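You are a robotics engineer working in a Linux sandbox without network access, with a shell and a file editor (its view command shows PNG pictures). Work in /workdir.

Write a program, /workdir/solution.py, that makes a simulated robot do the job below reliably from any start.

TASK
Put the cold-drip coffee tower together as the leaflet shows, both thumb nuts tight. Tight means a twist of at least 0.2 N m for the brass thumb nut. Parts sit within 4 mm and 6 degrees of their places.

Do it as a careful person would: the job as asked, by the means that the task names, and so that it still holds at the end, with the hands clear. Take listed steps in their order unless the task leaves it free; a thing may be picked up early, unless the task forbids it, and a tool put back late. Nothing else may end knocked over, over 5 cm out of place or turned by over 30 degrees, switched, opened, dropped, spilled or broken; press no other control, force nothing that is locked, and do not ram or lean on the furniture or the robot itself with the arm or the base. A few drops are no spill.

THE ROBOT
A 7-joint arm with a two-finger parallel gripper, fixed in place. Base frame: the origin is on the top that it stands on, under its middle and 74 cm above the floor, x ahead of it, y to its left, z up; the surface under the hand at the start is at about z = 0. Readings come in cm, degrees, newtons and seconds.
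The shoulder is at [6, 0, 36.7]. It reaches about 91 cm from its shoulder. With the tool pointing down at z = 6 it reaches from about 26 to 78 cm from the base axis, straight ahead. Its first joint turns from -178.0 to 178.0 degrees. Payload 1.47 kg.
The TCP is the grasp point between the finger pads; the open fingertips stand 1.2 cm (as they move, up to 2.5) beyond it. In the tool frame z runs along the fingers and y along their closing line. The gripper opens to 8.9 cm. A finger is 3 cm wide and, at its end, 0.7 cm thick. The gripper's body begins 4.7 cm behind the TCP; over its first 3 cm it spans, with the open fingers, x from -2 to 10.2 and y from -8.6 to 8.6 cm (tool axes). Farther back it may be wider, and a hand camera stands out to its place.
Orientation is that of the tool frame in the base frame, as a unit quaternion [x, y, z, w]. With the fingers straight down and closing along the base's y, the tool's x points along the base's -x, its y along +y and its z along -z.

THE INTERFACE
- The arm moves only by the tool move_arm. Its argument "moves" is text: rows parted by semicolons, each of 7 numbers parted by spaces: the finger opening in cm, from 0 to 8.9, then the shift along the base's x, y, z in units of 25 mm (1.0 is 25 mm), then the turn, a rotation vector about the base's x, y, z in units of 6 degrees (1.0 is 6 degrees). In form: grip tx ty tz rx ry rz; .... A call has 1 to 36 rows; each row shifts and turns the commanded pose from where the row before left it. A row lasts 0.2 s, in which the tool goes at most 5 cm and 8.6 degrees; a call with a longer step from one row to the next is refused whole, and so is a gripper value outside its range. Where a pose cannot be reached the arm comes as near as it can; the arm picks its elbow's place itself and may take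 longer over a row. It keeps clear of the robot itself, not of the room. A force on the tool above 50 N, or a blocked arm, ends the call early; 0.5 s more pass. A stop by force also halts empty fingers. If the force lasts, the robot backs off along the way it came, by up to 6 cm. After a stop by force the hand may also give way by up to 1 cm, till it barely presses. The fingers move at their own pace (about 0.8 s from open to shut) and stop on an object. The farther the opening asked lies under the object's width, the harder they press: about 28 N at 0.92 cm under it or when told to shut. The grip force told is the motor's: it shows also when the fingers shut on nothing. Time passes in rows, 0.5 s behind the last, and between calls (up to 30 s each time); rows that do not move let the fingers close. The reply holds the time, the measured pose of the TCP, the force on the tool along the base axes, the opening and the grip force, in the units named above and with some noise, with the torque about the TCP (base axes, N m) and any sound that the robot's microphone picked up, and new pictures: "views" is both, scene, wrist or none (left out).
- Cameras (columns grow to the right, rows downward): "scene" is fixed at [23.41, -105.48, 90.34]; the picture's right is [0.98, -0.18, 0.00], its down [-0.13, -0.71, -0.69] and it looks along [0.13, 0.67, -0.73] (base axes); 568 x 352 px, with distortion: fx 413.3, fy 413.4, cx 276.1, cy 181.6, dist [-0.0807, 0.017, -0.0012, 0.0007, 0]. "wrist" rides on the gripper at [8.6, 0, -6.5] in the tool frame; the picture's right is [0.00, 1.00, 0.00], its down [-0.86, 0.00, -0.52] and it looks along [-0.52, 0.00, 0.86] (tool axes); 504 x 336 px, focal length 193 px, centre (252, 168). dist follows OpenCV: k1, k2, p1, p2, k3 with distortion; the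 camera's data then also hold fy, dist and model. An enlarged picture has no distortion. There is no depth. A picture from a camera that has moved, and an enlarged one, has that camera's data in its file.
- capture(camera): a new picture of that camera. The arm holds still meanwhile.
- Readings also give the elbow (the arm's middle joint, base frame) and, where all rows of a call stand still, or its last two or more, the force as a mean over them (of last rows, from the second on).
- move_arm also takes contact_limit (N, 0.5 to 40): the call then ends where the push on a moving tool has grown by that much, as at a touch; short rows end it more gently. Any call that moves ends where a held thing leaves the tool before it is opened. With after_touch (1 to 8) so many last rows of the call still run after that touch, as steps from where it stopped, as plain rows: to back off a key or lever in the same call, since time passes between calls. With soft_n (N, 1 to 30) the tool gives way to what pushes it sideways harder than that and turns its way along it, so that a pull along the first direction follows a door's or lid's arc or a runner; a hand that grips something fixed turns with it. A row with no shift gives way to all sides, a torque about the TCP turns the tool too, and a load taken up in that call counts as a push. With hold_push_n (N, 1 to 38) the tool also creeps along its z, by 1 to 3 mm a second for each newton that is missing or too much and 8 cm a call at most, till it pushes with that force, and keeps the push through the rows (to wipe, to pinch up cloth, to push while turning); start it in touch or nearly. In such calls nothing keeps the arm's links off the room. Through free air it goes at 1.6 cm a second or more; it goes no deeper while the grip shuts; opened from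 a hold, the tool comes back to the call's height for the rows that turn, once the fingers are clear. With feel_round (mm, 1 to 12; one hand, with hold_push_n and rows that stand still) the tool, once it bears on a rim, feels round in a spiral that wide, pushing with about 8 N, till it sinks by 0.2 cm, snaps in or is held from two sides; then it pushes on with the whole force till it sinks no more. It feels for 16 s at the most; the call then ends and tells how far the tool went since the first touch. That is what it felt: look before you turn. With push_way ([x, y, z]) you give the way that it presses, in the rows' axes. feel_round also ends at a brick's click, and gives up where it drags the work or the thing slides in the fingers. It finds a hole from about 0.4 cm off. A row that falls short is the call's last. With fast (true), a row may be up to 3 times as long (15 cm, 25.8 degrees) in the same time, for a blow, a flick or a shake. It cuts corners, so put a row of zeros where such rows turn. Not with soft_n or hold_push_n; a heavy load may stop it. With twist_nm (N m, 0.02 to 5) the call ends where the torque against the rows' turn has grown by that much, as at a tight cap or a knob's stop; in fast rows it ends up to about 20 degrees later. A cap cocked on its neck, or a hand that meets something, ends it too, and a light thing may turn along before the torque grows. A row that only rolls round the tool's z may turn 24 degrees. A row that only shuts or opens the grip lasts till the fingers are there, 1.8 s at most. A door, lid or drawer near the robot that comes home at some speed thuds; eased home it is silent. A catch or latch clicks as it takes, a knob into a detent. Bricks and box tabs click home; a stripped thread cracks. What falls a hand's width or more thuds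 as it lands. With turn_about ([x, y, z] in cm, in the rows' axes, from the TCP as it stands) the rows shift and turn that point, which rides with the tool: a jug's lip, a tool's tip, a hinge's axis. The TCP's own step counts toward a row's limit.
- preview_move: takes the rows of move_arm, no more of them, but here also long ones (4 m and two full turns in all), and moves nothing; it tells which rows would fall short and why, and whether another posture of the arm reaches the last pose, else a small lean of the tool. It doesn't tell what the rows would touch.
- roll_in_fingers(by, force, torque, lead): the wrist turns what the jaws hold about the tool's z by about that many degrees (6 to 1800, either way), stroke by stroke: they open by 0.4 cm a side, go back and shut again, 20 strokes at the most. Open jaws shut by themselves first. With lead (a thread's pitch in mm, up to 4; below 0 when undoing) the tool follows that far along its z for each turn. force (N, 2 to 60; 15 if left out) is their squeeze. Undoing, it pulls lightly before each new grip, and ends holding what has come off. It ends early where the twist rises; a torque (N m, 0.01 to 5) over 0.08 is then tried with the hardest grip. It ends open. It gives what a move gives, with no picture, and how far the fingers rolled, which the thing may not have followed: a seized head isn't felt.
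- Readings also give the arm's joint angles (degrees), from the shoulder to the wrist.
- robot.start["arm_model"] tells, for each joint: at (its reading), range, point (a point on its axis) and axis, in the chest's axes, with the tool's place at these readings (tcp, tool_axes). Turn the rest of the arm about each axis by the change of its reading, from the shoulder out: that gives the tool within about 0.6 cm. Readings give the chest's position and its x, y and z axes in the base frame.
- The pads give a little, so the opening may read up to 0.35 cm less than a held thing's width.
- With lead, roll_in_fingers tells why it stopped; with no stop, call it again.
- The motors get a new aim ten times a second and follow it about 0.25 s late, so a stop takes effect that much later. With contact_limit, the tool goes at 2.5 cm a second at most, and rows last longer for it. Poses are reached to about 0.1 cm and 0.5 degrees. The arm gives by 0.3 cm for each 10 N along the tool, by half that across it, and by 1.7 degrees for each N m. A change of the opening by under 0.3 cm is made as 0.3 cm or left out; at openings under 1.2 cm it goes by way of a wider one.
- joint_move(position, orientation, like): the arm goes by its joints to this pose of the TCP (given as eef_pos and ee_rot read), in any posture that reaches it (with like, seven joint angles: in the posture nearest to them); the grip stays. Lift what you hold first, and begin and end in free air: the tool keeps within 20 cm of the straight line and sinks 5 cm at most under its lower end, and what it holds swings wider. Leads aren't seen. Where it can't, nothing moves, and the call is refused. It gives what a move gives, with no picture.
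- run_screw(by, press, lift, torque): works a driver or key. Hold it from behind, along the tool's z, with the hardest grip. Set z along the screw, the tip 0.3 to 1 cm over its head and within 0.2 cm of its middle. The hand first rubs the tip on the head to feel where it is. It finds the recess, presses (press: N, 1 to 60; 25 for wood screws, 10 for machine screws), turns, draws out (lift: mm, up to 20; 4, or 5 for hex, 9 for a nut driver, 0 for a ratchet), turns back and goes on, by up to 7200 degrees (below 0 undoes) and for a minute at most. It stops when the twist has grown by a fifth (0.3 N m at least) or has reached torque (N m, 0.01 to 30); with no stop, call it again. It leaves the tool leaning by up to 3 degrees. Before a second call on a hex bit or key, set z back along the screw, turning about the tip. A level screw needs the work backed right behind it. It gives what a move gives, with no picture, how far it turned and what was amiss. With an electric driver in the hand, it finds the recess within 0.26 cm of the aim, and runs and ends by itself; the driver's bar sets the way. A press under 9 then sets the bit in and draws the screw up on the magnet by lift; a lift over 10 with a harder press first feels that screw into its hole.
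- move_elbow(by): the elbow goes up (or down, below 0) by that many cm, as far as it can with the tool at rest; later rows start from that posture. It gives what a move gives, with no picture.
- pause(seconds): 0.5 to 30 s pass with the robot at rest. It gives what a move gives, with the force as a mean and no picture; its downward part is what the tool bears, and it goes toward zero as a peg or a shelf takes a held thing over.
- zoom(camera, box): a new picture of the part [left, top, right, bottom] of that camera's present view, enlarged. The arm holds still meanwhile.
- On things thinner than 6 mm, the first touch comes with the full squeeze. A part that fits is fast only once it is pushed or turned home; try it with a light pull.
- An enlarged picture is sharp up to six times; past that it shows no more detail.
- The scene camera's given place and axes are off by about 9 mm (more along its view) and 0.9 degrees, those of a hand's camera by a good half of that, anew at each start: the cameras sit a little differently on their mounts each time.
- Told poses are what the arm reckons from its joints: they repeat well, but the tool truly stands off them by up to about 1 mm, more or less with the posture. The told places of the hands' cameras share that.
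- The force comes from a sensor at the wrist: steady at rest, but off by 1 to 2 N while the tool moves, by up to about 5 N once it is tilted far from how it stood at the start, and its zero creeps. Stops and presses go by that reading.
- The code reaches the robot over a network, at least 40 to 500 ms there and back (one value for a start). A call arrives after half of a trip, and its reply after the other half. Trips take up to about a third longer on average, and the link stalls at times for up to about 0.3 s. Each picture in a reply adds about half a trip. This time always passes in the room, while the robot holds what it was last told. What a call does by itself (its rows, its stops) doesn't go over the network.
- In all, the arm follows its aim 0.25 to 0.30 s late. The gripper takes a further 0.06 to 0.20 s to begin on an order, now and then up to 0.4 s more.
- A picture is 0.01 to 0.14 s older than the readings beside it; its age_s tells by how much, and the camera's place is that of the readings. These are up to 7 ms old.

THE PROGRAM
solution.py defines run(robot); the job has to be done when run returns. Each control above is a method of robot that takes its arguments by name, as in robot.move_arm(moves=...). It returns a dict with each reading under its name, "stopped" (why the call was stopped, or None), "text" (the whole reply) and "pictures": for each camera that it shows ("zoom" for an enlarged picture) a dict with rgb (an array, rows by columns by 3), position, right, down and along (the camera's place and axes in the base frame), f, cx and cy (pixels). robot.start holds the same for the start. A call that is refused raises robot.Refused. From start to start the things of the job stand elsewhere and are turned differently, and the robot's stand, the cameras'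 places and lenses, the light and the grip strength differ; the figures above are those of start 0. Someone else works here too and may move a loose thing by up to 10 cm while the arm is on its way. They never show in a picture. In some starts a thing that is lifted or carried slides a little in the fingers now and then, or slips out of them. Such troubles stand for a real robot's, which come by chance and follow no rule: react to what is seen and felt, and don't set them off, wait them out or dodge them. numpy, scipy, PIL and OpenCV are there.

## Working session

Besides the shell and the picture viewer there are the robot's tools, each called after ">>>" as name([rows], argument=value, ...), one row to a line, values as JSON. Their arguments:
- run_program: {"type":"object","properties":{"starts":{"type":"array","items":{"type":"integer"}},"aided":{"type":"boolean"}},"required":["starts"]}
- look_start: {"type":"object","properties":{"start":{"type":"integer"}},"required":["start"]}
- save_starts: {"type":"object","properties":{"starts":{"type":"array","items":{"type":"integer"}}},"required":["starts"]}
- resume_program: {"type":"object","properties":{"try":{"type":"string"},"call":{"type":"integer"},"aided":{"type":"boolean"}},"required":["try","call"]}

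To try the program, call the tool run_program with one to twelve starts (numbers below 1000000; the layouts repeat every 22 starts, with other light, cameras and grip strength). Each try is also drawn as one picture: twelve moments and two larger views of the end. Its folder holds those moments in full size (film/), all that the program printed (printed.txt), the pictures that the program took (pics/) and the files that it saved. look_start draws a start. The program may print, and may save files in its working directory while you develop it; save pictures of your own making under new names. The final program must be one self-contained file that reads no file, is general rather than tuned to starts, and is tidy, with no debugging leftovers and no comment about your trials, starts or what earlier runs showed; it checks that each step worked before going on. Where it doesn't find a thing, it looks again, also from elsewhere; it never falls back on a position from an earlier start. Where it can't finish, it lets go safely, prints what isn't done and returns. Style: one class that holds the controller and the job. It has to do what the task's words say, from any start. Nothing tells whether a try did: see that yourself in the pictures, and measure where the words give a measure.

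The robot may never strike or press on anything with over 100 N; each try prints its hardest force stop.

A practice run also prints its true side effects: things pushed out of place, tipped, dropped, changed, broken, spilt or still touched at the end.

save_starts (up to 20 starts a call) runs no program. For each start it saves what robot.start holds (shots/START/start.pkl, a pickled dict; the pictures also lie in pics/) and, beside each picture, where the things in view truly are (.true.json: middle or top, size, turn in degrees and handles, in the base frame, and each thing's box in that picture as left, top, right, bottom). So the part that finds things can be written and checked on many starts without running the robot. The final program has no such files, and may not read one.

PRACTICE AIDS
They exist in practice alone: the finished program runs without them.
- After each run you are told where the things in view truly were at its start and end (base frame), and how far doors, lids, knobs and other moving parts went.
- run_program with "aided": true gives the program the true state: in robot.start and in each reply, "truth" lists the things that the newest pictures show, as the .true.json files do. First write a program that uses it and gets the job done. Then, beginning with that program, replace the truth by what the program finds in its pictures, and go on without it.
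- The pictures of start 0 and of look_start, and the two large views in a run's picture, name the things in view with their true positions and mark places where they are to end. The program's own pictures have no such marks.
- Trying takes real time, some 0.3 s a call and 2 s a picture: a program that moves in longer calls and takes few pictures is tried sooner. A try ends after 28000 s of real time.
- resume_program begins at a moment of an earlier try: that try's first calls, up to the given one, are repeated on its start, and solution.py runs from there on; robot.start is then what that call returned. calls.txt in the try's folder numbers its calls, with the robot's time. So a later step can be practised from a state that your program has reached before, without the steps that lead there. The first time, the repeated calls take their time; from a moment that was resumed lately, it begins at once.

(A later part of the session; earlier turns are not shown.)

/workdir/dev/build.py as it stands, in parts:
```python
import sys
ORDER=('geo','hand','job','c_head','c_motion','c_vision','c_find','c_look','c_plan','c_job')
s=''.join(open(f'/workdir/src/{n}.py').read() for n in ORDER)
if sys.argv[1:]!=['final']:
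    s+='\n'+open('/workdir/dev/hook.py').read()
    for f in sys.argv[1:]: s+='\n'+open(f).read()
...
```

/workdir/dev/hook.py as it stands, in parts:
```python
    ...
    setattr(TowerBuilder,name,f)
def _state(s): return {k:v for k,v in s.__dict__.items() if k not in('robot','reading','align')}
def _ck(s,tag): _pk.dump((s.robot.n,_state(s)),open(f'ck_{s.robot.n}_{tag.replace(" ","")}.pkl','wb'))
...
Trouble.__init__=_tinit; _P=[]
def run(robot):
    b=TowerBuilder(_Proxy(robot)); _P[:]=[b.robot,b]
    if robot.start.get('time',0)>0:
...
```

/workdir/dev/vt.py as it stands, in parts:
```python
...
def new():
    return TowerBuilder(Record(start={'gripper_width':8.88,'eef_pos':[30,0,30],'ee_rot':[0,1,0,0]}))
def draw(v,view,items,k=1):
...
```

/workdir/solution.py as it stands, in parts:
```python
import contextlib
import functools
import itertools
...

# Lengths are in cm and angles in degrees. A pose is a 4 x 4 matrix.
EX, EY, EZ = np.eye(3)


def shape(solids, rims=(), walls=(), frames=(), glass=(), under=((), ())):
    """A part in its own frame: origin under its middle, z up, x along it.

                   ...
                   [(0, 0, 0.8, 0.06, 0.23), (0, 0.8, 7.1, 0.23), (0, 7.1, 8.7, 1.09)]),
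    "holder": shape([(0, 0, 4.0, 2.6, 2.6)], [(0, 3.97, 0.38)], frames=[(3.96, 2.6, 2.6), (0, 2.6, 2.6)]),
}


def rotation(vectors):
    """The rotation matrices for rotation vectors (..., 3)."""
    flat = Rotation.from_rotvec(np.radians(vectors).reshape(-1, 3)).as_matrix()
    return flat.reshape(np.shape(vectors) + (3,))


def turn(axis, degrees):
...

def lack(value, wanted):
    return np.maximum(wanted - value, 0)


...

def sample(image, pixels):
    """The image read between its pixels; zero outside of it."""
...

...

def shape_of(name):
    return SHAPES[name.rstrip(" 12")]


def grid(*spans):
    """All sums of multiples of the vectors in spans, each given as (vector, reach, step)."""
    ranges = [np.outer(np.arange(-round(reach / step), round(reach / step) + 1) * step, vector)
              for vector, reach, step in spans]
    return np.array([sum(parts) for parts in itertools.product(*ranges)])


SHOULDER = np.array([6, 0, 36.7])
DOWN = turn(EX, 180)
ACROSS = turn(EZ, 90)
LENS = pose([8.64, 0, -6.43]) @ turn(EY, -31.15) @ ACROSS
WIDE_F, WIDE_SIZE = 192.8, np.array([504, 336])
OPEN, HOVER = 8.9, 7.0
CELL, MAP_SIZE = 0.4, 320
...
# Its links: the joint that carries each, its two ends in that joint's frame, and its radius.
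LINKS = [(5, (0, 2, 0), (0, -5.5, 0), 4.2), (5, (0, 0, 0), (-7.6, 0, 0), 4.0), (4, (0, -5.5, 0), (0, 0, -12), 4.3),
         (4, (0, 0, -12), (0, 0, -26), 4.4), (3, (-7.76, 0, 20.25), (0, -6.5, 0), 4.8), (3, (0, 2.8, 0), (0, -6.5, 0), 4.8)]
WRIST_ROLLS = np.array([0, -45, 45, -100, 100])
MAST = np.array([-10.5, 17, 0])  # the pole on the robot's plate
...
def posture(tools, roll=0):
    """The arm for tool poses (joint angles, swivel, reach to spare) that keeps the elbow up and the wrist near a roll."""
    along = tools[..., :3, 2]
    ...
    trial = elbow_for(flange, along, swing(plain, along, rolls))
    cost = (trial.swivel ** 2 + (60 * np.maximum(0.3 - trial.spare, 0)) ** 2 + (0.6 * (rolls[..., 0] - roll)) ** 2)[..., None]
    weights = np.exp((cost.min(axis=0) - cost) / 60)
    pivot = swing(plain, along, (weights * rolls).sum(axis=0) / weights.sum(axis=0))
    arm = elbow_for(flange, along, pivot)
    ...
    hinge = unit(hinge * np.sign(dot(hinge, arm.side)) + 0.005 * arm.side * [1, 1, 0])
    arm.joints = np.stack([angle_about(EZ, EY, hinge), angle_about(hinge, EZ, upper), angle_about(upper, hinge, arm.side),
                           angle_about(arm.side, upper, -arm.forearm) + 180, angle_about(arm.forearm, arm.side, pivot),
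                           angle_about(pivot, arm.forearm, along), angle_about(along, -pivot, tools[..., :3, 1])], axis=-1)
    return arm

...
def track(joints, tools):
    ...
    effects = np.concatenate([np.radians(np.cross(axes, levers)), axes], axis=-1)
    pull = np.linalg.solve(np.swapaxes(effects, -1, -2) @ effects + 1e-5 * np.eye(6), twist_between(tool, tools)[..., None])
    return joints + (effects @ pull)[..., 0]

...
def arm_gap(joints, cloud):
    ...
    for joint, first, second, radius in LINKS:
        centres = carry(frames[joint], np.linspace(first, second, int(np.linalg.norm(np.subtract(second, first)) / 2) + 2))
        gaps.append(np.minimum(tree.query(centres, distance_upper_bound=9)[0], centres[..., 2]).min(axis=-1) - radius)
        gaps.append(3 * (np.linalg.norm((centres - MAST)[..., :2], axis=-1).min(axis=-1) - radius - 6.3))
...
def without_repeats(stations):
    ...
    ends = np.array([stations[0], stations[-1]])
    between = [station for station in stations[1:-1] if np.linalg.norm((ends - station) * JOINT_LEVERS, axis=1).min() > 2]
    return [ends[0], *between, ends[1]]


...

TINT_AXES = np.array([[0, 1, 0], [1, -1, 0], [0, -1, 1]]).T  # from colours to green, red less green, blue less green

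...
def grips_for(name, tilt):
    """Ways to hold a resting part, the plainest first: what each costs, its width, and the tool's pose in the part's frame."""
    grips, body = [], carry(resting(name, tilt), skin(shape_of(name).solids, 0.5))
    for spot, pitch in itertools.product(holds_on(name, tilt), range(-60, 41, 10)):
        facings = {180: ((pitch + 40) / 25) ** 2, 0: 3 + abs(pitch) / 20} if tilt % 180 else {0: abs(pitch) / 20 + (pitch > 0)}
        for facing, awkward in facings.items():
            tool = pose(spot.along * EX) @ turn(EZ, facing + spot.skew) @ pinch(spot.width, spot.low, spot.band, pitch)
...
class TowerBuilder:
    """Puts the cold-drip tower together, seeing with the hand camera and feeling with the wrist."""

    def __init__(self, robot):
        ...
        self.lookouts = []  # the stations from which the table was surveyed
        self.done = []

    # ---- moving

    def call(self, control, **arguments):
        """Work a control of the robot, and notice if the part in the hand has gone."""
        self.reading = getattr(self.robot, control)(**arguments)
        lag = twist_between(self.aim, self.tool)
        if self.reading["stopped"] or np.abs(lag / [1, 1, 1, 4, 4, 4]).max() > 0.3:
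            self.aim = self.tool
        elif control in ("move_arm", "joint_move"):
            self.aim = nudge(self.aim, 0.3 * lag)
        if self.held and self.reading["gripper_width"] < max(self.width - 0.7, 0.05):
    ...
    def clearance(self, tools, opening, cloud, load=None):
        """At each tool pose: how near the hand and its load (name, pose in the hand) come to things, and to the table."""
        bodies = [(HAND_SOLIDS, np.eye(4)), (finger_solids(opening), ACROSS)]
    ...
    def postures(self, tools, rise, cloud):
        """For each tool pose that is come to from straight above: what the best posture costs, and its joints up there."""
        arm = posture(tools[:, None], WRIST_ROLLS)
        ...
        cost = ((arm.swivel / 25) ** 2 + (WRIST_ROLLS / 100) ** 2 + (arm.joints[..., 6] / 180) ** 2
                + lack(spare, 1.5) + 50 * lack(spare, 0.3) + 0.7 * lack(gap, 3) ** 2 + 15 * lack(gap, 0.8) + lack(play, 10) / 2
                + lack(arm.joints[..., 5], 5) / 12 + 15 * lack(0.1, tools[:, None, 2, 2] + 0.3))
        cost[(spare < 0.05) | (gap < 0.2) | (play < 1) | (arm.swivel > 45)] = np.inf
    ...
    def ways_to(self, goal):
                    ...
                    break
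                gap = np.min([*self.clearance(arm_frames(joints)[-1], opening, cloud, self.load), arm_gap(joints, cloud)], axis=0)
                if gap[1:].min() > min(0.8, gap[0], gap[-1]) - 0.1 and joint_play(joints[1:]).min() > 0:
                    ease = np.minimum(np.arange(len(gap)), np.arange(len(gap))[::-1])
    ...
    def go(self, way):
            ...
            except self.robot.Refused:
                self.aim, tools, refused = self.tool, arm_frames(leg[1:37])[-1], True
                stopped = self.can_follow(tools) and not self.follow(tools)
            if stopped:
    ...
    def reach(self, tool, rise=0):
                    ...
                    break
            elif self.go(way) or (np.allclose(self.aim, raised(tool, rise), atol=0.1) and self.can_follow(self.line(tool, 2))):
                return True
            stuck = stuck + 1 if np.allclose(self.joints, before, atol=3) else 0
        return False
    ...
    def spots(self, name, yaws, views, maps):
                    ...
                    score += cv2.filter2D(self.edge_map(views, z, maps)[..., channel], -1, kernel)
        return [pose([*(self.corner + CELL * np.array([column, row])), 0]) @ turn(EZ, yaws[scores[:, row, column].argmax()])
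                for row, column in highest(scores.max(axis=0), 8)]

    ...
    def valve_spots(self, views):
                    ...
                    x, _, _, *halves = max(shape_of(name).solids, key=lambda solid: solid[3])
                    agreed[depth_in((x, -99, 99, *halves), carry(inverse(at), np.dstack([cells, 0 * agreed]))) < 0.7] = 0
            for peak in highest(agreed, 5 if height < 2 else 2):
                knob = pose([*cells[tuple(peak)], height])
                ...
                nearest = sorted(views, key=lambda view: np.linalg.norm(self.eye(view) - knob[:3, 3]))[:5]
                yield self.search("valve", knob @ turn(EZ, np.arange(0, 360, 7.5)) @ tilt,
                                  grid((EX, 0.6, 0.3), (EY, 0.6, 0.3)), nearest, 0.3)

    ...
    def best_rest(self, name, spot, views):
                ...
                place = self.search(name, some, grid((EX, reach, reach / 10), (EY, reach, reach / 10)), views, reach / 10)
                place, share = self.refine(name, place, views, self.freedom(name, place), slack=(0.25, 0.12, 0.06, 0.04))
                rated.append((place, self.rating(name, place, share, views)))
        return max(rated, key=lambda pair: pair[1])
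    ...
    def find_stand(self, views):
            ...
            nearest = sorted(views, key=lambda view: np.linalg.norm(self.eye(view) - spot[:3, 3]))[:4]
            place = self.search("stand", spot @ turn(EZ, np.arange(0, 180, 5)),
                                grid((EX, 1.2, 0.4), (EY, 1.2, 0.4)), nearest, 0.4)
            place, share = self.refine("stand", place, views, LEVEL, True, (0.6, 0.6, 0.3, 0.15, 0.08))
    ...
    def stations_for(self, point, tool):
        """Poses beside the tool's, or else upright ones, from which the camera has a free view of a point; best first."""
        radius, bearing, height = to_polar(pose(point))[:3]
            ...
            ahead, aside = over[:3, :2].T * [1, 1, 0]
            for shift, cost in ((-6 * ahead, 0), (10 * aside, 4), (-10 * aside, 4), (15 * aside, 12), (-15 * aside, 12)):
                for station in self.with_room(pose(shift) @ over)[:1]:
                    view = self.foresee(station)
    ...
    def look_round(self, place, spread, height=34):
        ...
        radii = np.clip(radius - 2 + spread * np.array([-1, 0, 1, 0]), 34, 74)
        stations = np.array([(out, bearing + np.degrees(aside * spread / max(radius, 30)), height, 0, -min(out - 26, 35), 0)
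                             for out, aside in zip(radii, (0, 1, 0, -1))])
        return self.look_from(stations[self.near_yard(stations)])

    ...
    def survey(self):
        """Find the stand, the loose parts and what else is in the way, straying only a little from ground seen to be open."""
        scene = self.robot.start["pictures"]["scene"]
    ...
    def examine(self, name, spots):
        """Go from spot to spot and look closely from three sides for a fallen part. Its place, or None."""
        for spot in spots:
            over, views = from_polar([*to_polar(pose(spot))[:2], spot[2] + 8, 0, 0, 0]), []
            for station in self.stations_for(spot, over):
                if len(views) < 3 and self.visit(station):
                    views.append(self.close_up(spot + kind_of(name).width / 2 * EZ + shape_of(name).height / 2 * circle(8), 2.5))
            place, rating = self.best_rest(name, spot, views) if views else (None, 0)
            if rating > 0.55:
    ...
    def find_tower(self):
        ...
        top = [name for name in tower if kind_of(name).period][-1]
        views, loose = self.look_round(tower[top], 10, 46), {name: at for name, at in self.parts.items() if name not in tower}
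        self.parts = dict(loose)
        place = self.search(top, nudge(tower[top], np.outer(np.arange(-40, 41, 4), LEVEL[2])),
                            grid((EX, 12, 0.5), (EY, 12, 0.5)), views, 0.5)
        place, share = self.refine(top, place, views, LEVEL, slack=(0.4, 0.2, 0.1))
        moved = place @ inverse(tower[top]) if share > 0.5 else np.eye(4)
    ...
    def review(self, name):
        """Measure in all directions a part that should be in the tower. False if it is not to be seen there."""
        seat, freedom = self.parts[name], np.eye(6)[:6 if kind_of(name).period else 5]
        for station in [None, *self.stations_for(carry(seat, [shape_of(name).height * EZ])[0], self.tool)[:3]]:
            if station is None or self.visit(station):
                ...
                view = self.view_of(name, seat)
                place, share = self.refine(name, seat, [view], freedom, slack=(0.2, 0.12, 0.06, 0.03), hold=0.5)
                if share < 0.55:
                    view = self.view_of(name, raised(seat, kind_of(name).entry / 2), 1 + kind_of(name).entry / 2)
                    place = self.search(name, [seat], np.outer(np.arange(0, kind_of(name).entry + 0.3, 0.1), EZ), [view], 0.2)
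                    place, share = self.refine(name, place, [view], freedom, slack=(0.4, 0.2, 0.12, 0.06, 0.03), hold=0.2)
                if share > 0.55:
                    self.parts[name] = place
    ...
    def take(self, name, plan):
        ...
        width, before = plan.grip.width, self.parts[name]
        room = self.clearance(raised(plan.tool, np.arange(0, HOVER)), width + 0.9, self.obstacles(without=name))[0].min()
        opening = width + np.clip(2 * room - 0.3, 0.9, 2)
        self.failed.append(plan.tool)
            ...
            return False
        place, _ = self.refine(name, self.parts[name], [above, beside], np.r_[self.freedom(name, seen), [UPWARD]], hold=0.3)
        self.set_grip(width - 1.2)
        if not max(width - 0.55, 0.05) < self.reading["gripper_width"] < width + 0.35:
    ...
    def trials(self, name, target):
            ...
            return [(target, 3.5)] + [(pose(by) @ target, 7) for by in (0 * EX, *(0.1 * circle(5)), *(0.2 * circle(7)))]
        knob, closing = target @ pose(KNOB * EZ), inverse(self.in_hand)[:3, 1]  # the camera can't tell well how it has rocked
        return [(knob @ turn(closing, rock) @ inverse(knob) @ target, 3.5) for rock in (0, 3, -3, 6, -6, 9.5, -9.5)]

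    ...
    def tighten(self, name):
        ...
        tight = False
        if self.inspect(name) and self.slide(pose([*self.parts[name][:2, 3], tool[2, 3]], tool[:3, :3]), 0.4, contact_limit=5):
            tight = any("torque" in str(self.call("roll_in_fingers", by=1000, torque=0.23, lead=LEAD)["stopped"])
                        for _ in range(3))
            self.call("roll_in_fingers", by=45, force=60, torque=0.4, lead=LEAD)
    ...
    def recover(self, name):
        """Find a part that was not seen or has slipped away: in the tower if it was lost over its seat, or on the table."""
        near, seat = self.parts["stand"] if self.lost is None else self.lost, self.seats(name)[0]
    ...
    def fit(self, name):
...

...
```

```bash
cd /workdir && cat > /tmp/tidy.py <<'E'
import re
def sub(f, *pairs):
    p=f'/workdir/src/{f}.py'; s=open(p).read()
    for a,b in pairs:
        assert s.count(a)==1,(f,a,s.count(a))
        s=s.replace(a,b)
    open(p,'w').write(s)
import glob
for p in glob.glob('/workdir/src/c_*.py'):
    s=open(p).read()
    s=re.sub(r'grid\(\(EX, ([^()]+?)\), \(EY, \1\)\)', r'level_grid(\1)', s)
    open(p,'w').write(s)
sub('geo',
('import contextlib\n','''"""Put the cold-drip coffee tower together, seeing with the hand camera and feeling with the wrist.

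The parts are found by fitting models of their edges to pictures. Grasps and paths are planned on models of
the hand and the arm. Each part is measured again in the hand, lowered by touch, and checked in its seat.

Lengths are in cm and angles in degrees. A pose is a 4 x 4 matrix.
"""
import contextlib
'''),
('''# Lengths are in cm and angles in degrees. A pose is a 4 x 4 matrix.
EX, EY, EZ = np.eye(3)

''','''EX, EY, EZ = np.eye(3)


# ---- the shapes of the parts
'''),
('''    "holder": shape([(0, 0, 4.0, 2.6, 2.6)], [(0, 3.97, 0.38)], frames=[(3.96, 2.6, 2.6), (0, 2.6, 2.6)]),
}

''','''    "holder": shape([(0, 0, 4.0, 2.6, 2.6)], [(0, 3.97, 0.38)], frames=[(3.96, 2.6, 2.6), (0, 2.6, 2.6)]),
}


def shape_of(name):
    return SHAPES[name.rstrip(" 12")]


# ---- geometry
'''),
('''def shape_of(name):
    return SHAPES[name.rstrip(" 12")]


def grid(*spans):
    """All sums of multiples of the vectors in spans, each given as (vector, reach, step)."""
    ranges = [np.outer(np.arange(-round(reach / step), round(reach / step) + 1) * step, vector)
              for vector, reach, step in spans]
    return np.array([sum(parts) for parts in itertools.product(*ranges)])
''','''# ---- the hand and the arm
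'''),
('''def lack(value, wanted):
''','''def grid(*spans):
    """All sums of multiples of the vectors in spans, each given as (vector, reach, step)."""
    ranges = [np.outer(np.arange(-round(reach / step), round(reach / step) + 1) * step, vector)
              for vector, reach, step in spans]
    return np.array([sum(parts) for parts in itertools.product(*ranges)])


def level_grid(reach, step):
    return grid((EX, reach, step), (EY, reach, step))


def lack(value, wanted):
'''),
('''def sample(image, pixels):''','''# ---- pictures

def sample(image, pixels):'''),
)
sub('hand',
('''LINKS = [(5, (0, 2, 0), (0, -5.5, 0), 4.2), (5, (0, 0, 0), (-7.6, 0, 0), 4.0), (4, (0, -5.5, 0), (0, 0, -12), 4.3),
         (4, (0, 0, -12), (0, 0, -26), 4.4), (3, (-7.76, 0, 20.25), (0, -6.5, 0), 4.8), (3, (0, 2.8, 0), (0, -6.5, 0), 4.8)]''',
'''LINKS = [(5, (0, 2, 0), (0, -5.5, 0), 4.2), (5, (0, 0, 0), (-7.6, 0, 0), 4.0),
         (4, (0, -5.5, 0), (0, 0, -12), 4.3), (4, (0, 0, -12), (0, 0, -26), 4.4),
         (3, (-7.76, 0, 20.25), (0, -6.5, 0), 4.8), (3, (0, 2.8, 0), (0, -6.5, 0), 4.8)]'''),
('''"""The arm for tool poses (joint angles, swivel, reach to spare) that keeps the elbow up and the wrist near a roll."""''',
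'''"""The arm (joint angles, swivel, reach to spare) for tool poses, with the elbow up and the wrist near a roll."""'''),
('''    cost = (trial.swivel ** 2 + (60 * np.maximum(0.3 - trial.spare, 0)) ** 2 + (0.6 * (rolls[..., 0] - roll)) ** 2)[..., None]
    weights = np.exp((cost.min(axis=0) - cost) / 60)
''','''    cost = trial.swivel ** 2 + (60 * lack(trial.spare, 0.3)) ** 2 + (0.6 * (rolls[..., 0] - roll)) ** 2
    weights = np.exp((cost.min(axis=0) - cost) / 60)[..., None]
'''),
('''    arm.joints = np.stack([angle_about(EZ, EY, hinge), angle_about(hinge, EZ, upper), angle_about(upper, hinge, arm.side),
                           angle_about(arm.side, upper, -arm.forearm) + 180, angle_about(arm.forearm, arm.side, pivot),
                           angle_about(pivot, arm.forearm, along), angle_about(along, -pivot, tools[..., :3, 1])], axis=-1)''',
'''    arm.joints = np.stack([angle_about(EZ, EY, hinge), angle_about(hinge, EZ, upper),
                           angle_about(upper, hinge, arm.side), angle_about(arm.side, upper, -arm.forearm) + 180,
                           angle_about(arm.forearm, arm.side, pivot), angle_about(pivot, arm.forearm, along),
                           angle_about(along, -pivot, tools[..., :3, 1])], axis=-1)'''),
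('''    pull = np.linalg.solve(np.swapaxes(effects, -1, -2) @ effects + 1e-5 * np.eye(6), twist_between(tool, tools)[..., None])
''','''    damped = np.swapaxes(effects, -1, -2) @ effects + 1e-5 * np.eye(6)
    pull = np.linalg.solve(damped, twist_between(tool, tools)[..., None])
'''),
('''        centres = carry(frames[joint], np.linspace(first, second, int(np.linalg.norm(np.subtract(second, first)) / 2) + 2))
''','''        count = int(np.linalg.norm(np.subtract(second, first)) / 2) + 2
        centres = carry(frames[joint], np.linspace(first, second, count))
'''),
('''    between = [station for station in stations[1:-1] if np.linalg.norm((ends - station) * JOINT_LEVERS, axis=1).min() > 2]
''','''    between = [station for station in stations[1:-1]
               if np.linalg.norm((ends - station) * JOINT_LEVERS, axis=1).min() > 2]
'''),
)
sub('job',
('TINT_AXES = ','\n# ---- the parts, their grips and their seats\n\nTINT_AXES = '),
('''"""Ways to hold a resting part, the plainest first: what each costs, its width, and the tool's pose in the part's frame."""''',
'''"""Ways to hold a resting part, the plainest first: the cost, the width, and the tool's pose in the part's frame."""'''.replace("the plainest","plainest")),
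('''        facings = {180: ((pitch + 40) / 25) ** 2, 0: 3 + abs(pitch) / 20} if tilt % 180 else {0: abs(pitch) / 20 + (pitch > 0)}
''','''        lean = abs(pitch) / 20
        facings = {180: ((pitch + 40) / 25) ** 2, 0: 3 + lean} if tilt % 180 else {0: lean + (pitch > 0)}
'''),
)
sub('c_head',('''    """Puts the cold-drip tower together, seeing with the hand camera and feeling with the wrist."""''','''    """The robot's controller and the job."""'''))
sub('c_motion',
('''"""At each tool pose: how near the hand and its load (name, pose in the hand) come to things, and to the table."""''',
'''"""At each tool pose: how near the hand and its load (name, pose in the hand) come to things and the table."""'''),
('''"""For each tool pose that is come to from straight above: what the best posture costs, and its joints up there."""''',
'''"""For each tool pose, come to from straight above: what the best posture costs, and its joints up there."""'''),
('''                + lack(spare, 1.5) + 50 * lack(spare, 0.3) + 0.7 * lack(gap, 3) ** 2 + 15 * lack(gap, 0.8) + lack(play, 10) / 2
                + lack(arm.joints[..., 5], 5) / 12 + 15''','''                + lack(spare, 1.5) + 50 * lack(spare, 0.3) + 0.7 * lack(gap, 3) ** 2 + 15 * lack(gap, 0.8)
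                + lack(play, 10) / 2 + lack(arm.joints[..., 5], 5) / 12 + 15'''),
('''                gap = np.min([*self.clearance(arm_frames(joints)[-1], opening, cloud, self.load), arm_gap(joints, cloud)], axis=0)
''','''                tools = arm_frames(joints)[-1]
                gap = np.min([*self.clearance(tools, opening, cloud, self.load), arm_gap(joints, cloud)], axis=0)
'''),
('''            elif self.go(way) or (np.allclose(self.aim, raised(tool, rise), atol=0.1) and self.can_follow(self.line(tool, 2))):
''','''            elif self.go(way) or (np.allclose(self.aim, raised(tool, rise), atol=0.1)
                                  and self.can_follow(self.line(tool, 2))):
'''),
)
sub('c_find',
('''        return [pose([*(self.corner + CELL * np.array([column, row])), 0]) @ turn(EZ, yaws[scores[:, row, column].argmax()])
                for row, column in highest(scores.max(axis=0), 8)]''',
'''        return [pose([*(self.corner + CELL * peak[::-1]), 0]) @ turn(EZ, yaws[scores[:, peak[0], peak[1]].argmax()])
                for peak in highest(scores.max(axis=0), 8)]'''),
('''                    agreed[depth_in((x, -99, 99, *halves), carry(inverse(at), np.dstack([cells, 0 * agreed]))) < 0.7] = 0
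''','''                    local = carry(inverse(at), np.dstack([cells, 0 * agreed]))
                    agreed[depth_in((x, -99, 99, *halves), local) < 0.7] = 0
'''),
('''                place, share = self.refine(name, place, views, self.freedom(name, place), slack=(0.25, 0.12, 0.06, 0.04))
''','''                freedom = self.freedom(name, place)
                place, share = self.refine(name, place, views, freedom, slack=(0.25, 0.12, 0.06, 0.04))
'''),
('''                yield self.search("valve", knob @ turn(EZ, np.arange(0, 360, 7.5)) @ tilt,
                                  level_grid(0.6, 0.3), nearest, 0.3)''','''                places = knob @ turn(EZ, np.arange(0, 360, 7.5)) @ tilt
                yield self.search("valve", places, level_grid(0.6, 0.3), nearest, 0.3)'''),
('''            place = self.search("stand", spot @ turn(EZ, np.arange(0, 180, 5)),
                                level_grid(1.2, 0.4), nearest, 0.4)''','''            place = self.search("stand", spot @ turn(EZ, np.arange(0, 180, 5)), level_grid(1.2, 0.4), nearest, 0.4)'''),
)
sub('c_look',
('''"""Poses beside the tool's, or else upright ones, from which the camera has a free view of a point; best first."""''',
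'''"""Poses beside the tool's, or else upright ones, that give the camera a free view of a point; best first."""'''),
('''            for shift, cost in ((-6 * ahead, 0), (10 * aside, 4), (-10 * aside, 4), (15 * aside, 12), (-15 * aside, 12)):
''','''            for shift, cost in zip([-6 * ahead, *np.outer([10, -10, 15, -15], aside)], (0, 4, 4, 12, 12)):
'''),
('''        stations = np.array([(out, bearing + np.degrees(aside * spread / max(radius, 30)), height, 0, -min(out - 26, 35), 0)
                             for out, aside in zip(radii, (0, 1, 0, -1))])
''','''        bearings = bearing + np.degrees(spread / max(radius, 30)) * np.array([0, 1, 0, -1])
        stations = np.array([(out, way, height, 0, -min(out - 26, 35), 0) for out, way in zip(radii, bearings)])
'''),
('''"""Find the stand, the loose parts and what else is in the way, straying only a little from ground seen to be open."""''',
'''"""Find the stand, the loose parts and what else is in the way, keeping near ground that is seen to be open."""'''),
('''                    views.append(self.close_up(spot + kind_of(name).width / 2 * EZ + shape_of(name).height / 2 * circle(8), 2.5))
''','''                    views.append(self.close_up(spot + extent, 2.5))
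'''),
('''        for spot in spots:
            over, views''','''        extent = kind_of(name).width / 2 * EZ + shape_of(name).height / 2 * circle(8)
        for spot in spots:
            over, views'''),
('''        views, loose = self.look_round(tower[top], 10, 46), {name: at for name, at in self.parts.items() if name not in tower}
        self.parts = dict(loose)
        place = self.search(top, nudge(tower[top], np.outer(np.arange(-40, 41, 4), LEVEL[2])),
                            level_grid(12, 0.5), views, 0.5)
''','''        views = self.look_round(tower[top], 10, 46)
        self.parts = {name: at for name, at in self.parts.items() if name not in tower}
        turned = nudge(tower[top], np.outer(np.arange(-40, 41, 4), LEVEL[2]))
        place = self.search(top, turned, level_grid(12, 0.5), views, 0.5)
'''),
('''        seat, freedom = self.parts[name], np.eye(6)[:6 if kind_of(name).period else 5]
''','''        seat, entry = self.parts[name], kind_of(name).entry
        freedom = np.eye(6)[:6 if kind_of(name).period else 5]
'''),
('''                    view = self.view_of(name, raised(seat, kind_of(name).entry / 2), 1 + kind_of(name).entry / 2)
                    place = self.search(name, [seat], np.outer(np.arange(0, kind_of(name).entry + 0.3, 0.1), EZ), [view], 0.2)
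                    place, share = self.refine(name, place, [view], freedom, slack=(0.4, 0.2, 0.12, 0.06, 0.03), hold=0.2)
''','''                    view = self.view_of(name, raised(seat, entry / 2), 1 + entry / 2)
                    place = self.search(name, [seat], np.outer(np.arange(0, entry + 0.3, 0.1), EZ), [view], 0.2)
                    place, share = self.refine(name, place, [view], freedom, slack=(0.4, *slack), hold=0.2)
'''),
('''                place, share = self.refine(name, seat, [view], freedom, slack=(0.2, 0.12, 0.06, 0.03), hold=0.5)
''','''                place, share = self.refine(name, seat, [view], freedom, slack=slack, hold=0.5)
'''),
('''        freedom = np.eye(6)[:6 if kind_of(name).period else 5]
''','''        freedom, slack = np.eye(6)[:6 if kind_of(name).period else 5], (0.2, 0.12, 0.06, 0.03)
'''),
)
sub('c_job',
('''        room = self.clearance(raised(plan.tool, np.arange(0, HOVER)), width + 0.9, self.obstacles(without=name))[0].min()
''','''        descent = raised(plan.tool, np.arange(0, HOVER))
        room = self.clearance(descent, width + 0.9, self.obstacles(without=name))[0].min()
'''),
('''        place, _ = self.refine(name, self.parts[name], [above, beside], np.r_[self.freedom(name, seen), [UPWARD]], hold=0.3)
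''','''        freedom = np.r_[self.freedom(name, seen), [UPWARD]]
        place, _ = self.refine(name, self.parts[name], [above, beside], freedom, hold=0.3)
'''),
('''        knob, closing = target @ pose(KNOB * EZ), inverse(self.in_hand)[:3, 1]  # the camera can't tell well how it has rocked
''','''        # The camera can't tell well how far the valve has rocked between the pads.
        knob, closing = target @ pose(KNOB * EZ), inverse(self.in_hand)[:3, 1]
'''),
('''        if self.inspect(name) and self.slide(pose([*self.parts[name][:2, 3], tool[2, 3]], tool[:3, :3]), 0.4, contact_limit=5):
''','''        if self.inspect(name) and self.slide(pose([*self.parts[name][:2, 3], tool[2, 3]], tool[:3, :3]), 0.4,
                                             contact_limit=5):
'''),
('''"""Find a part that was not seen or has slipped away: in the tower if it was lost over its seat, or on the table."""''',
'''"""Find a part that was not seen or has slipped away: in the tower if it was lost there, else on the table."""'''),
)
E
python3 /tmp/tidy.py && for f in src/*.py; do awk -v f=$f 'length>120 {print f":"NR":"$0}' $f; done | cut -c1-175; python3 dev/build.py final; python3 dev/undefined.py; grep -n -B3 -A3 "^# ----" solution.py | head -70
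```

```text
undefined set()
unused top {'run'}
unused methods {'__init__'}
unknown self. set()
19-EX, EY, EZ = np.eye(3)
20-
21-
22:# ---- the shapes of the parts
23-
24-def shape(solids, rims=(), walls=(), frames=(), glass=(), under=((), ())):
25-    """A part in its own frame: origin under its middle, z up, x along it.
--
77-    return SHAPES[name.rstrip(" 12")]
78-
79-
80:# ---- geometry
81-
82-def rotation(vectors):
83-    """The rotation matrices for rotation vectors (..., 3)."""
--
219-    return np.concatenate(points)
220-
221-
222:# ---- pictures
223-
224-def sample(image, pixels):
225-    """The image read between its pixels; zero outside of it."""
--
257-    return peaks[np.argsort(-image[tuple(peaks.T)])[:count]]
258-
259-
260:# ---- the hand and the arm
261-
262-
263-SHOULDER = np.array([6, 0, 36.7])
--
430-
431-
432-
433:# ---- the parts, their grips and their seats
434-
435-TINT_AXES = np.array([[0, 1, 0], [1, -1, 0], [0, -1, 1]]).T  # from colours to green, red less green, blue less green
436-
```

```bash
cd /workdir && cat > /tmp/tidy2.py <<'E'
exec(open('/tmp/tidy.py').read().split('import glob')[0])
sub('geo',('# ---- the hand and the arm\n','# ---- the hand and the arm'))
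sub('job',('\n# ---- the parts, their grips and their seats\n','# ---- the parts, their grips and their seats\n'))
sub('c_head',('''        self.done = []
''','''        self.done = []
        self.mishaps = (Trouble, robot.Refused)
'''))
sub('c_motion',
('''        self.reading = getattr(self.robot, control)(**arguments)
''','''        try:
            self.reading = getattr(self.robot, control)(**arguments)
        except self.robot.Refused:
            self.aim = self.tool
            raise
'''),
('''                self.aim, tools, refused = self.tool, arm_frames(leg[1:37])[-1], True
''','''                tools, refused = arm_frames(leg[1:37])[-1], True
'''))
sub('c_job',
('''            except Trouble as trouble:
                print(f"Trying again: {trouble}.")''','''            except self.mishaps as trouble:
                print(f"Trying again: {trouble}.")'''),
('''                except Trouble as trouble:
                    print(f"Leaving''','''                except self.mishaps as trouble:
                    print(f"Leaving'''),
('''        with contextlib.suppress(Trouble):
            if self.held:
                self.put_aside()
        with contextlib.suppress(Trouble):
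''','''        with contextlib.suppress(*self.mishaps):
            if self.held:
                self.put_aside()
        with contextlib.suppress(*self.mishaps):
'''),
('''            any(self.visit(tool) for tool in from_polar(self.lookouts) if np.linalg.norm((tool - self.aim)[:2, 3]) > 18)
''','''            for lookout in map(from_polar, self.lookouts):
                if np.linalg.norm((lookout - self.aim)[:2, 3]) > 18 and self.visit(lookout):
                    break
'''),
('''        except Trouble as trouble:
            print(f"Giving up: {trouble}.")''','''        except Exception as trouble:  # whatever went wrong, the hand still has to let go
            print(f"Giving up: {trouble}.")'''),
)
E
python3 /tmp/tidy2.py && python3 - <<'E'
p='/workdir/dev/hook.py'; s=open(p).read()
s=s.replace("def run(robot):\n","""_bld=TowerBuilder.build
def _build(s):
    try: return _bld(s)
    except Trouble: raise
    except Exception: s.robot.say('CRASH',_tb.format_exc()); _ck(s,'crash'); raise
TowerBuilder.build=_build
def run(robot):
""").replace("if k not in('robot','reading','align')","if k not in('robot','reading','align','mishaps')")
open(p,'w').write(s)
p='/workdir/dev/vt.py'; s=open(p).read()
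s=s.replace("TowerBuilder(Record(start=","TowerBuilder(Record(Refused=KeyError,start=")
open(p,'w').write(s)
E
python3 dev/build.py final; python3 dev/undefined.py; grep -n -B3 -A2 "^# ----" solution.py | sed -n 19,42p; python3 dev/build.py; python3 dev/t_plan.py 2
```

```text
undefined set()
unused top {'run'}
unused methods {'__init__'}
unknown self. set()
223-
224-def sample(image, pixels):
--
257-    return peaks[np.argsort(-image[tuple(peaks.T)])[:count]]
258-
259-
260:# ---- the hand and the arm
261-
262-SHOULDER = np.array([6, 0, 36.7])
--
428-    return np.array(steps)
429-
430-
431:# ---- the parts, their grips and their seats
432-
433-TINT_AXES = np.array([[0, 1, 0], [1, -1, 0], [0, -1, 1]]).T  # from colours to green, red less green, blue less green
start 2 9 7 s
```

>>> run_program(starts=[14,20,21,49,25,29], aided=false)

```text
start 14: the simulator could not run this start; take another

start 20: the program ran to its end; ended at 1020 s after 535 calls; force stops 0; side effects: none; picture: runs/033_start20/film.png
truly, at the start (base frame, cm): coffee tower stand middle [39.9, -33.6, 12.1], turned -39.0 degrees; clear beaker middle [22.0, -34.5, 3.4], turned 81.0 degrees; dark shelf middle [27.4, -10.1, 0.7], turned 170.0 degrees; amber grounds cup middle [7.1, -20.4, 3.7], turned 10.0 degrees; coffee filter middle [16.2, -28.9, 3.0], turned -136.0 degrees; pale shelf middle [69.0, -44.0, 0.7], turned -67.0 degrees; blue water tank middle [28.6, -46.2, 4.6], turned 63.0 degrees; wooden tank lid middle [41.5, -52.9, 1.0], turned 154.0 degrees; brass drip valve middle [54.2, -53.6, 0.7], turned 162.0 degrees; brass thumb nut middle [56.3, -31.2, 0.8], turned 148.0 degrees; brass thumb nut middle [50.8, -24.2, 0.8], turned -86.0 degrees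; leaflet middle [37.0, 16.2, 13.3], turned -37.0 degrees
truly, at the end (base frame, cm): coffee tower stand middle [39.9, -33.6, 12.1], turned -39.0 degrees; clear beaker middle [39.8, -33.6, 5.8], turned 66.0 degrees; dark shelf middle [39.9, -33.6, 12.1], turned 141.0 degrees; amber grounds cup middle [39.9, -33.7, 13.9], turned 19.0 degrees; coffee filter middle [39.9, -33.8, 16.2], turned -127.0 degrees; pale shelf middle [40.0, -33.6, 22.1], turned -39.0 degrees; blue water tank middle [40.0, -33.6, 24.8], turned 85.0 degrees; wooden tank lid middle [40.0, -33.5, 29.7], turned 175.0 degrees; brass drip valve middle [40.0, -33.5, 27.8], turned -175.0 degrees; brass thumb nut middle [34.6, -29.3, 23.6], turned -170.0 degrees; brass thumb nut middle [45.2, -37.9, 23.6], turned -74.0 degrees
Trying again: the dark shelf can't be put in its seat as it is held.
Trying again: the pale shelf slipped out of the fingers.
Trying again: the arm was stopped on its way.
The tower is together and both nuts are tight.

start 21: the program ran to its end; ended at 1233 s after 530 calls; force stops 1, the hardest at 50 N; side effects: none; picture: runs/033_start21/film.png
truly, at the start (base frame, cm): coffee tower stand middle [43.4, -9.4, 12.1], turned 136.0 degrees; clear beaker middle [77.3, -33.5, 3.4], turned -89.0 degrees; dark shelf middle [57.7, -26.0, 0.7], turned 136.0 degrees; amber grounds cup middle [76.0, -18.0, 3.7], turned -98.0 degrees; coffee filter middle [53.5, 1.4, 3.0], turned 83.0 degrees; pale shelf middle [30.4, -20.3, 0.7], turned 130.0 degrees; blue water tank middle [43.3, 10.2, 4.6], turned 94.0 degrees; wooden tank lid middle [30.2, 14.4, 1.0], turned 124.0 degrees; brass drip valve middle [28.3, -1.6, 0.7], turned -72.0 degrees; brass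 thumb nut middle [65.5, -21.1, 0.8], turned -19.0 degrees; brass thumb nut middle [25.2, 29.3, 0.8], turned 38.0 degrees; leaflet middle [56.4, -48.1, 13.3], turned 129.0 degrees
truly, at the end (base frame, cm): coffee tower stand middle [43.4, -9.4, 12.1], turned 136.0 degrees; clear beaker middle [43.4, -9.5, 5.8], turned -98.0 degrees; dark shelf middle [43.4, -9.5, 12.1], turned 136.0 degrees; amber grounds cup middle [43.5, -9.5, 13.9], turned 1.0 degrees; pale shelf middle [43.4, -9.4, 22.1], turned 135.0 degrees; blue water tank middle [43.5, -9.4, 24.8], turned 74.0 degrees; wooden tank lid middle [43.5, -9.5, 29.7], turned -137.0 degrees; brass drip valve middle [43.5, -9.4, 27.8], turned 162.0 degrees; brass thumb nut middle [48.3, -14.2, 23.6], turned -13.0 degrees
Trying again: the arm was stopped on its way.
The tower is together and both nuts are tight.

start 49: the program ran to its end; ended at 1083 s after 516 calls; force stops 0; side effects: none; picture: runs/033_start49/film.png
truly, at the start (base frame, cm): coffee tower stand middle [44.4, -18.5, 12.1], turned -40.0 degrees; clear beaker middle [60.3, -13.2, 3.4], turned 36.0 degrees; dark shelf middle [67.7, -41.4, 0.7], turned 110.0 degrees; amber grounds cup middle [76.6, -21.6, 3.7], turned 116.0 degrees; coffee filter middle [54.6, 0.6, 3.0], turned -117.0 degrees; pale shelf middle [21.9, 2.0, 0.7], turned 118.0 degrees; blue water tank middle [48.4, 4.3, 4.6], turned 45.0 degrees; wooden tank lid middle [26.1, 18.9, 1.0], turned -145.0 degrees; brass drip valve middle [45.7, -3.2, 0.8], turned 88.0 degrees; brass thumb nut middle [52.1, -10.9, 0.8], turned 164.0 degrees; brass thumb nut middle [67.0, -8.8, 0.8], turned -111.0 degrees; wooden valve holder middle [37.6, 4.1,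 2.0], turned 131.0 degrees
truly, at the end (base frame, cm): coffee tower stand middle [44.4, -18.5, 12.1], turned -40.0 degrees; clear beaker middle [44.4, -18.5, 5.8], turned 32.0 degrees; dark shelf middle [44.4, -18.5, 12.1], turned 140.0 degrees; amber grounds cup middle [44.5, -18.6, 13.9], turned 136.0 degrees; pale shelf middle [44.4, -18.6, 22.1], turned 140.0 degrees; blue water tank middle [44.4, -18.5, 24.8], turned 17.0 degrees; wooden tank lid middle [44.4, -18.6, 29.7], turned -102.0 degrees; brass drip valve middle [44.4, -18.6, 27.8], turned 104.0 degrees; brass thumb nut middle [49.6, -22.9, 23.6], turned 116.0 degrees; brass thumb nut middle [39.1, -14.2, 23.6], turned -48.0 degrees
The tower is together and both nuts are tight.

start 25: the program ran to its end; ended at 1096 s after 501 calls; force stops 0; side effects: none; picture: runs/033_start25/film.png
truly, at the start (base frame, cm): coffee tower stand middle [43.1, 20.4, 12.1], turned 81.0 degrees; clear beaker middle [36.7, 37.4, 3.4], turned 44.0 degrees; dark shelf middle [77.1, 24.2, 0.7], turned -155.0 degrees; amber grounds cup middle [81.0, 37.1, 3.7], turned 122.0 degrees; coffee filter middle [67.0, 37.1, 3.0], turned -89.0 degrees; pale shelf middle [22.5, 8.8, 0.7], turned -180.0 degrees; blue water tank middle [55.4, 40.6, 4.6], turned -72.0 degrees; wooden tank lid middle [25.7, 21.3, 1.0], turned -137.0 degrees; brass drip valve middle [26.9, 45.0, 2.7], turned 158.0 degrees; brass thumb nut middle [58.5, 22.0, 0.8], turned -96.0 degrees; brass thumb nut middle [64.3, 31.0, 0.8], turned 177.0 degrees; wooden valve holder middle [25.6, 39.8, 2.0], turned -178.0 degrees
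truly, at the end (base frame, cm): coffee tower stand middle [43.1, 20.4, 12.1], turned 81.0 degrees; clear beaker middle [43.1, 20.4, 5.8], turned 41.0 degrees; dark shelf middle [43.1, 20.4, 12.1], turned 81.0 degrees; amber grounds cup middle [43.1, 20.5, 13.9], turned -109.0 degrees; pale shelf middle [43.2, 20.4, 22.1], turned -99.0 degrees; blue water tank middle [43.2, 20.4, 24.8], turned -75.0 degrees; wooden tank lid middle [43.2, 20.3, 29.7], turned 101.0 degrees; brass drip valve middle [43.2, 20.3, 27.8], turned 166.0 degrees; brass thumb nut middle [42.0, 13.7, 23.6], turned 155.0 degrees
The tower is together and both nuts are tight.

start 29: the program ran to its end; ended at 981 s after 474 calls; force stops 0; side effects: none; picture: runs/033_start29/film.png
truly, at the start (base frame, cm): coffee tower stand middle [48.3, -17.4, 12.1], turned 131.0 degrees; clear beaker middle [40.0, -35.9, 3.4], turned 29.0 degrees; dark shelf middle [75.1, -32.3, 0.7], turned 20.0 degrees; amber grounds cup middle [67.8, -18.0, 3.7], turned 139.0 degrees; coffee filter middle [72.3, -10.5, 3.0], turned 173.0 degrees; pale shelf middle [36.2, 2.4, 0.7], turned 133.0 degrees; blue water tank middle [60.9, -7.4, 4.6], turned -110.0 degrees; wooden tank lid middle [52.2, 1.6, 1.0], turned -42.0 degrees; brass drip valve middle [30.2, 17.3, 0.7], turned 84.0 degrees; brass thumb nut middle [47.1, -31.7, 0.8], turned -83.0 degrees; brass thumb nut middle [32.4, -20.3, 0.8], turned 114.0 degrees; wooden valve holder middle [43.5, 12.4, 2.0], turned 140.0 degrees
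truly, at the end (base frame, cm): coffee tower stand middle [48.3, -17.4, 12.1], turned 130.0 degrees; clear beaker middle [48.3, -17.4, 5.8], turned 49.0 degrees; dark shelf middle [48.3, -17.4, 12.1], turned 130.0 degrees; amber grounds cup middle [48.3, -17.4, 13.9], turned 137.0 degrees; pale shelf middle [48.3, -17.4, 22.1], turned 130.0 degrees; blue water tank middle [48.3, -17.3, 24.8], turned -127.0 degrees; wooden tank lid middle [48.2, -17.4, 29.7], turned -39.0 degrees; brass drip valve middle [48.3, -17.5, 27.8], turned -48.0 degrees; brass thumb nut middle [52.7, -22.5, 23.6], turned -150.0 degrees
The tower is together and both nuts are tight.
```

```bash
cd /workdir && N=40 W=150 dev/sum.sh 033_start2[01]; grep -h "stopped" runs/033_start2[01]/raw.txt | grep joint_move | cut -c1-700
```

```text
## 033_start20
50 survey lens [0.19 -0.20 -0.49 -0.18 -0.02 0.16] missing set() clutter 201
50=beaker 83=darkshelf 
83 choose_grasp dark shelf cost 8.2 3s pick [19 -29 3 -6 19 -162] w5.6 grip [4.3 0.0 2.8]
91   short: would fall short: row 1, 2, 3, 4, 5, 6, 7 (row 1: the arm would meet the robot's body; short by 0.9 cm and 0.0 degrees; another posture of
91 can_follow NO
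91 take dark shelf False F0.1
91 choose_grasp dark shelf cost 12.1 3s pick [19 -29 3 -6 19 -161] w5.6 grip [4.3 0.0 2.8]
113   stopped: row 8: touch [35.24, -14.0, 2.55]
115 put_aside dark shelf at [31 -26 0]
137 measure_held q0.92 [0.11 0.01 0.81 0 7.34 0] w5.59
137 TROUBLE the dark shelf can't be put in its seat as it is held [36 -43 30]
144 measure_held q0.97 [0.09 -0.01 0.26 0 2.61 0] w5.59
146   stopped: row 7: touch [36.7, -16.37, 3.05]
148 put_aside dark shelf at [32 -29 0]
180=cup 
180 choose_grasp cup cost 7.2 1s pick [20 -87 7 9 -4 63] w5.0 grip [-0.1 0.0 6.9]
196 REFUSED joint_move [-59 6 -22 138 -76 8 16] from [-54 -2 -52 157 -159 -24 78]
216=filter 
245 measure_held q0.92 [-0.05 0 0.42 0 -0.27 0] w1.33
253=paleshelf 
269 TROUBLE the pale shelf slipped out of the fingers [68 -43 10]
270   stopped: joint_move the held thing left the tool [68.35, -42.7, 9.82]
271 TROUBLE the arm was stopped on its way [68 -43 12]
283 relocate pale shelf [68.7 -43.4 0.0] tilt 0
316=nut1 1000.0 990.0 182.0T 45.0 361=nut2 
400 insert tries 2
1000.0 950.0 206.0T 45.0 413=tank 
436 measure_held q0.87 [-0.01 0 0.31 0 -0.40 0] w5.67
446=lid 482=valve 
526 align [0.02 0.10 0 0.33 0.35 0]
535 END ['beaker', 'dark shelf', 'cup', 'filter', 'pale shelf', 'nut 1', 'nut 2', 'tank', 'lid', 'valve'] t 1020.5
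## 033_start21
62 survey lens [-0.35 0.33 0.33 -0.86 -0.40 0.17] missing set() clutter 503
62 choose_grasp valve cost 10.8 4s pick [19 -7 3 -8 18 24] w2.2 grip [-1.9 0.0 7.8]
62=beaker 
62 choose_grasp beaker cost inf 1s 
87   stopped: row 8: touch [63.32, -5.4, 6.44]
89 put_aside beaker at [58 -5 0]
120=darkshelf 157=cup 
170 inspect cup True q0.61 [0.02 0.05 0]
195=filter 228=paleshelf 262=nut1 1000.0 950.0 260.0T 45.0 306=nut2 
316 inspect nut 2 False q0.14 [0.00 0 0]
317 take nut 2 False F0.1
322 inspect nut 2 False q0.09 [0.00 0 0]
334 relocate nut 2 [65.0 -28.8 0.0] tilt 0
334 take nut 2 False F0.1
1000.0 1000.0 183.0T 45.0 379=tank 415=lid 
435 inspect tank True q0.65 [-0.02 -0.02 0]
453=valve 
453 choose_grasp valve cost 16.8 4s pick [19 -10 3 15 -5 24] w2.2 grip [-2.0 -0.0 8.6]
453 choose_grasp valve cost 10.8 3s pick [19 -7 3 -8 18 24] w2.2 grip [-1.9 0.0 7.8]
458   stopped: joint_move the force on the tool passed its limit at 50 N (the readings are from  [40.87, -35.73, 27.47]
459 TROUBLE the arm was stopped on its way [41 -36 29]
459 choose_grasp valve cost 16.9 4s pick [19 -7 3 -10 -5 25] w2.2 grip [-1.8 -0.0 8.3]
459 choose_grasp valve cost 10.8 4s pick [19 -7 3 -8 18 24] w2.2 grip [-1.9 0.0 7.8]
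487   stopped: row 7: touch [32.67, 4.93, 3.03]
489 put_aside valve at [34 15 0]
489 choose_grasp valve cost 8.2 4s pick [27 10 3 -3 9 20] w2.2 grip [-1.7 0.0 8.0]
530 END ['beaker', 'dark shelf', 'cup', 'filter', 'pale shelf', 'nut 1', 'nut 2', 'tank', 'lid', 'valve'] t 1232.7
270 joint_move {'position': [61.48505319310849, -38.83200077741675, 34.00000025783671], 'like': [-34.98679677384479, 19.27411267087237, 0.0, 104.81038636374183, -2.842170943040401e-14, 20.915501160187347, 2.842170943040401e-14], 'orientation': [0.9096090602996494, -0.28668341518187596, 0.2867986333658039, 0.09039093306273568]} {'time': 394.4, 'eef_pos': [68.35, -42.7, 9.82], 'contact_force': [-1.1, 0.1, -0.5], 'moment': [-0.04, -0.14, 0.05], 'gripper_width': 4.39, 'gripper_force': 0.0, 'joint angles': [-29.7, 65.1, -4.3, 59.7, -11.8, 39.5, 43.9], 'stopped': 'the held thing left the tool; the commanded pose is now the measured one'} 
458 joint_move {'position': [20.163901812768323, -6.74102654900517, 9.794200338446638], 'like': [-14.128680262516184, 12.131463977473288, -34.83821699774518, 158.6852902854638, -146.84898725701447, -24.035549567807095, 85.40698646756266], 'orientation': [0.9882961831316623, 0.11990072794412657, -0.0008376505235060931, -0.09430677699644342]} {'time': 1097.1, 'eef_pos': [40.87, -35.73, 27.47], 'contact_force': [-1.1, 3.0, 4.5], 'moment': [0.05, 0.02, 0.02], 'gripper_width': 3.2, 'gripper_force': 0.0, 'joint angles': [-26.4, -3.6, -17.4, 140.7, -88.6, 21.1, 35.6], 'stopped': 'the force on the tool passed its limit at 50 N (the readings are from after the stop); the commanded pose is now the mea
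```

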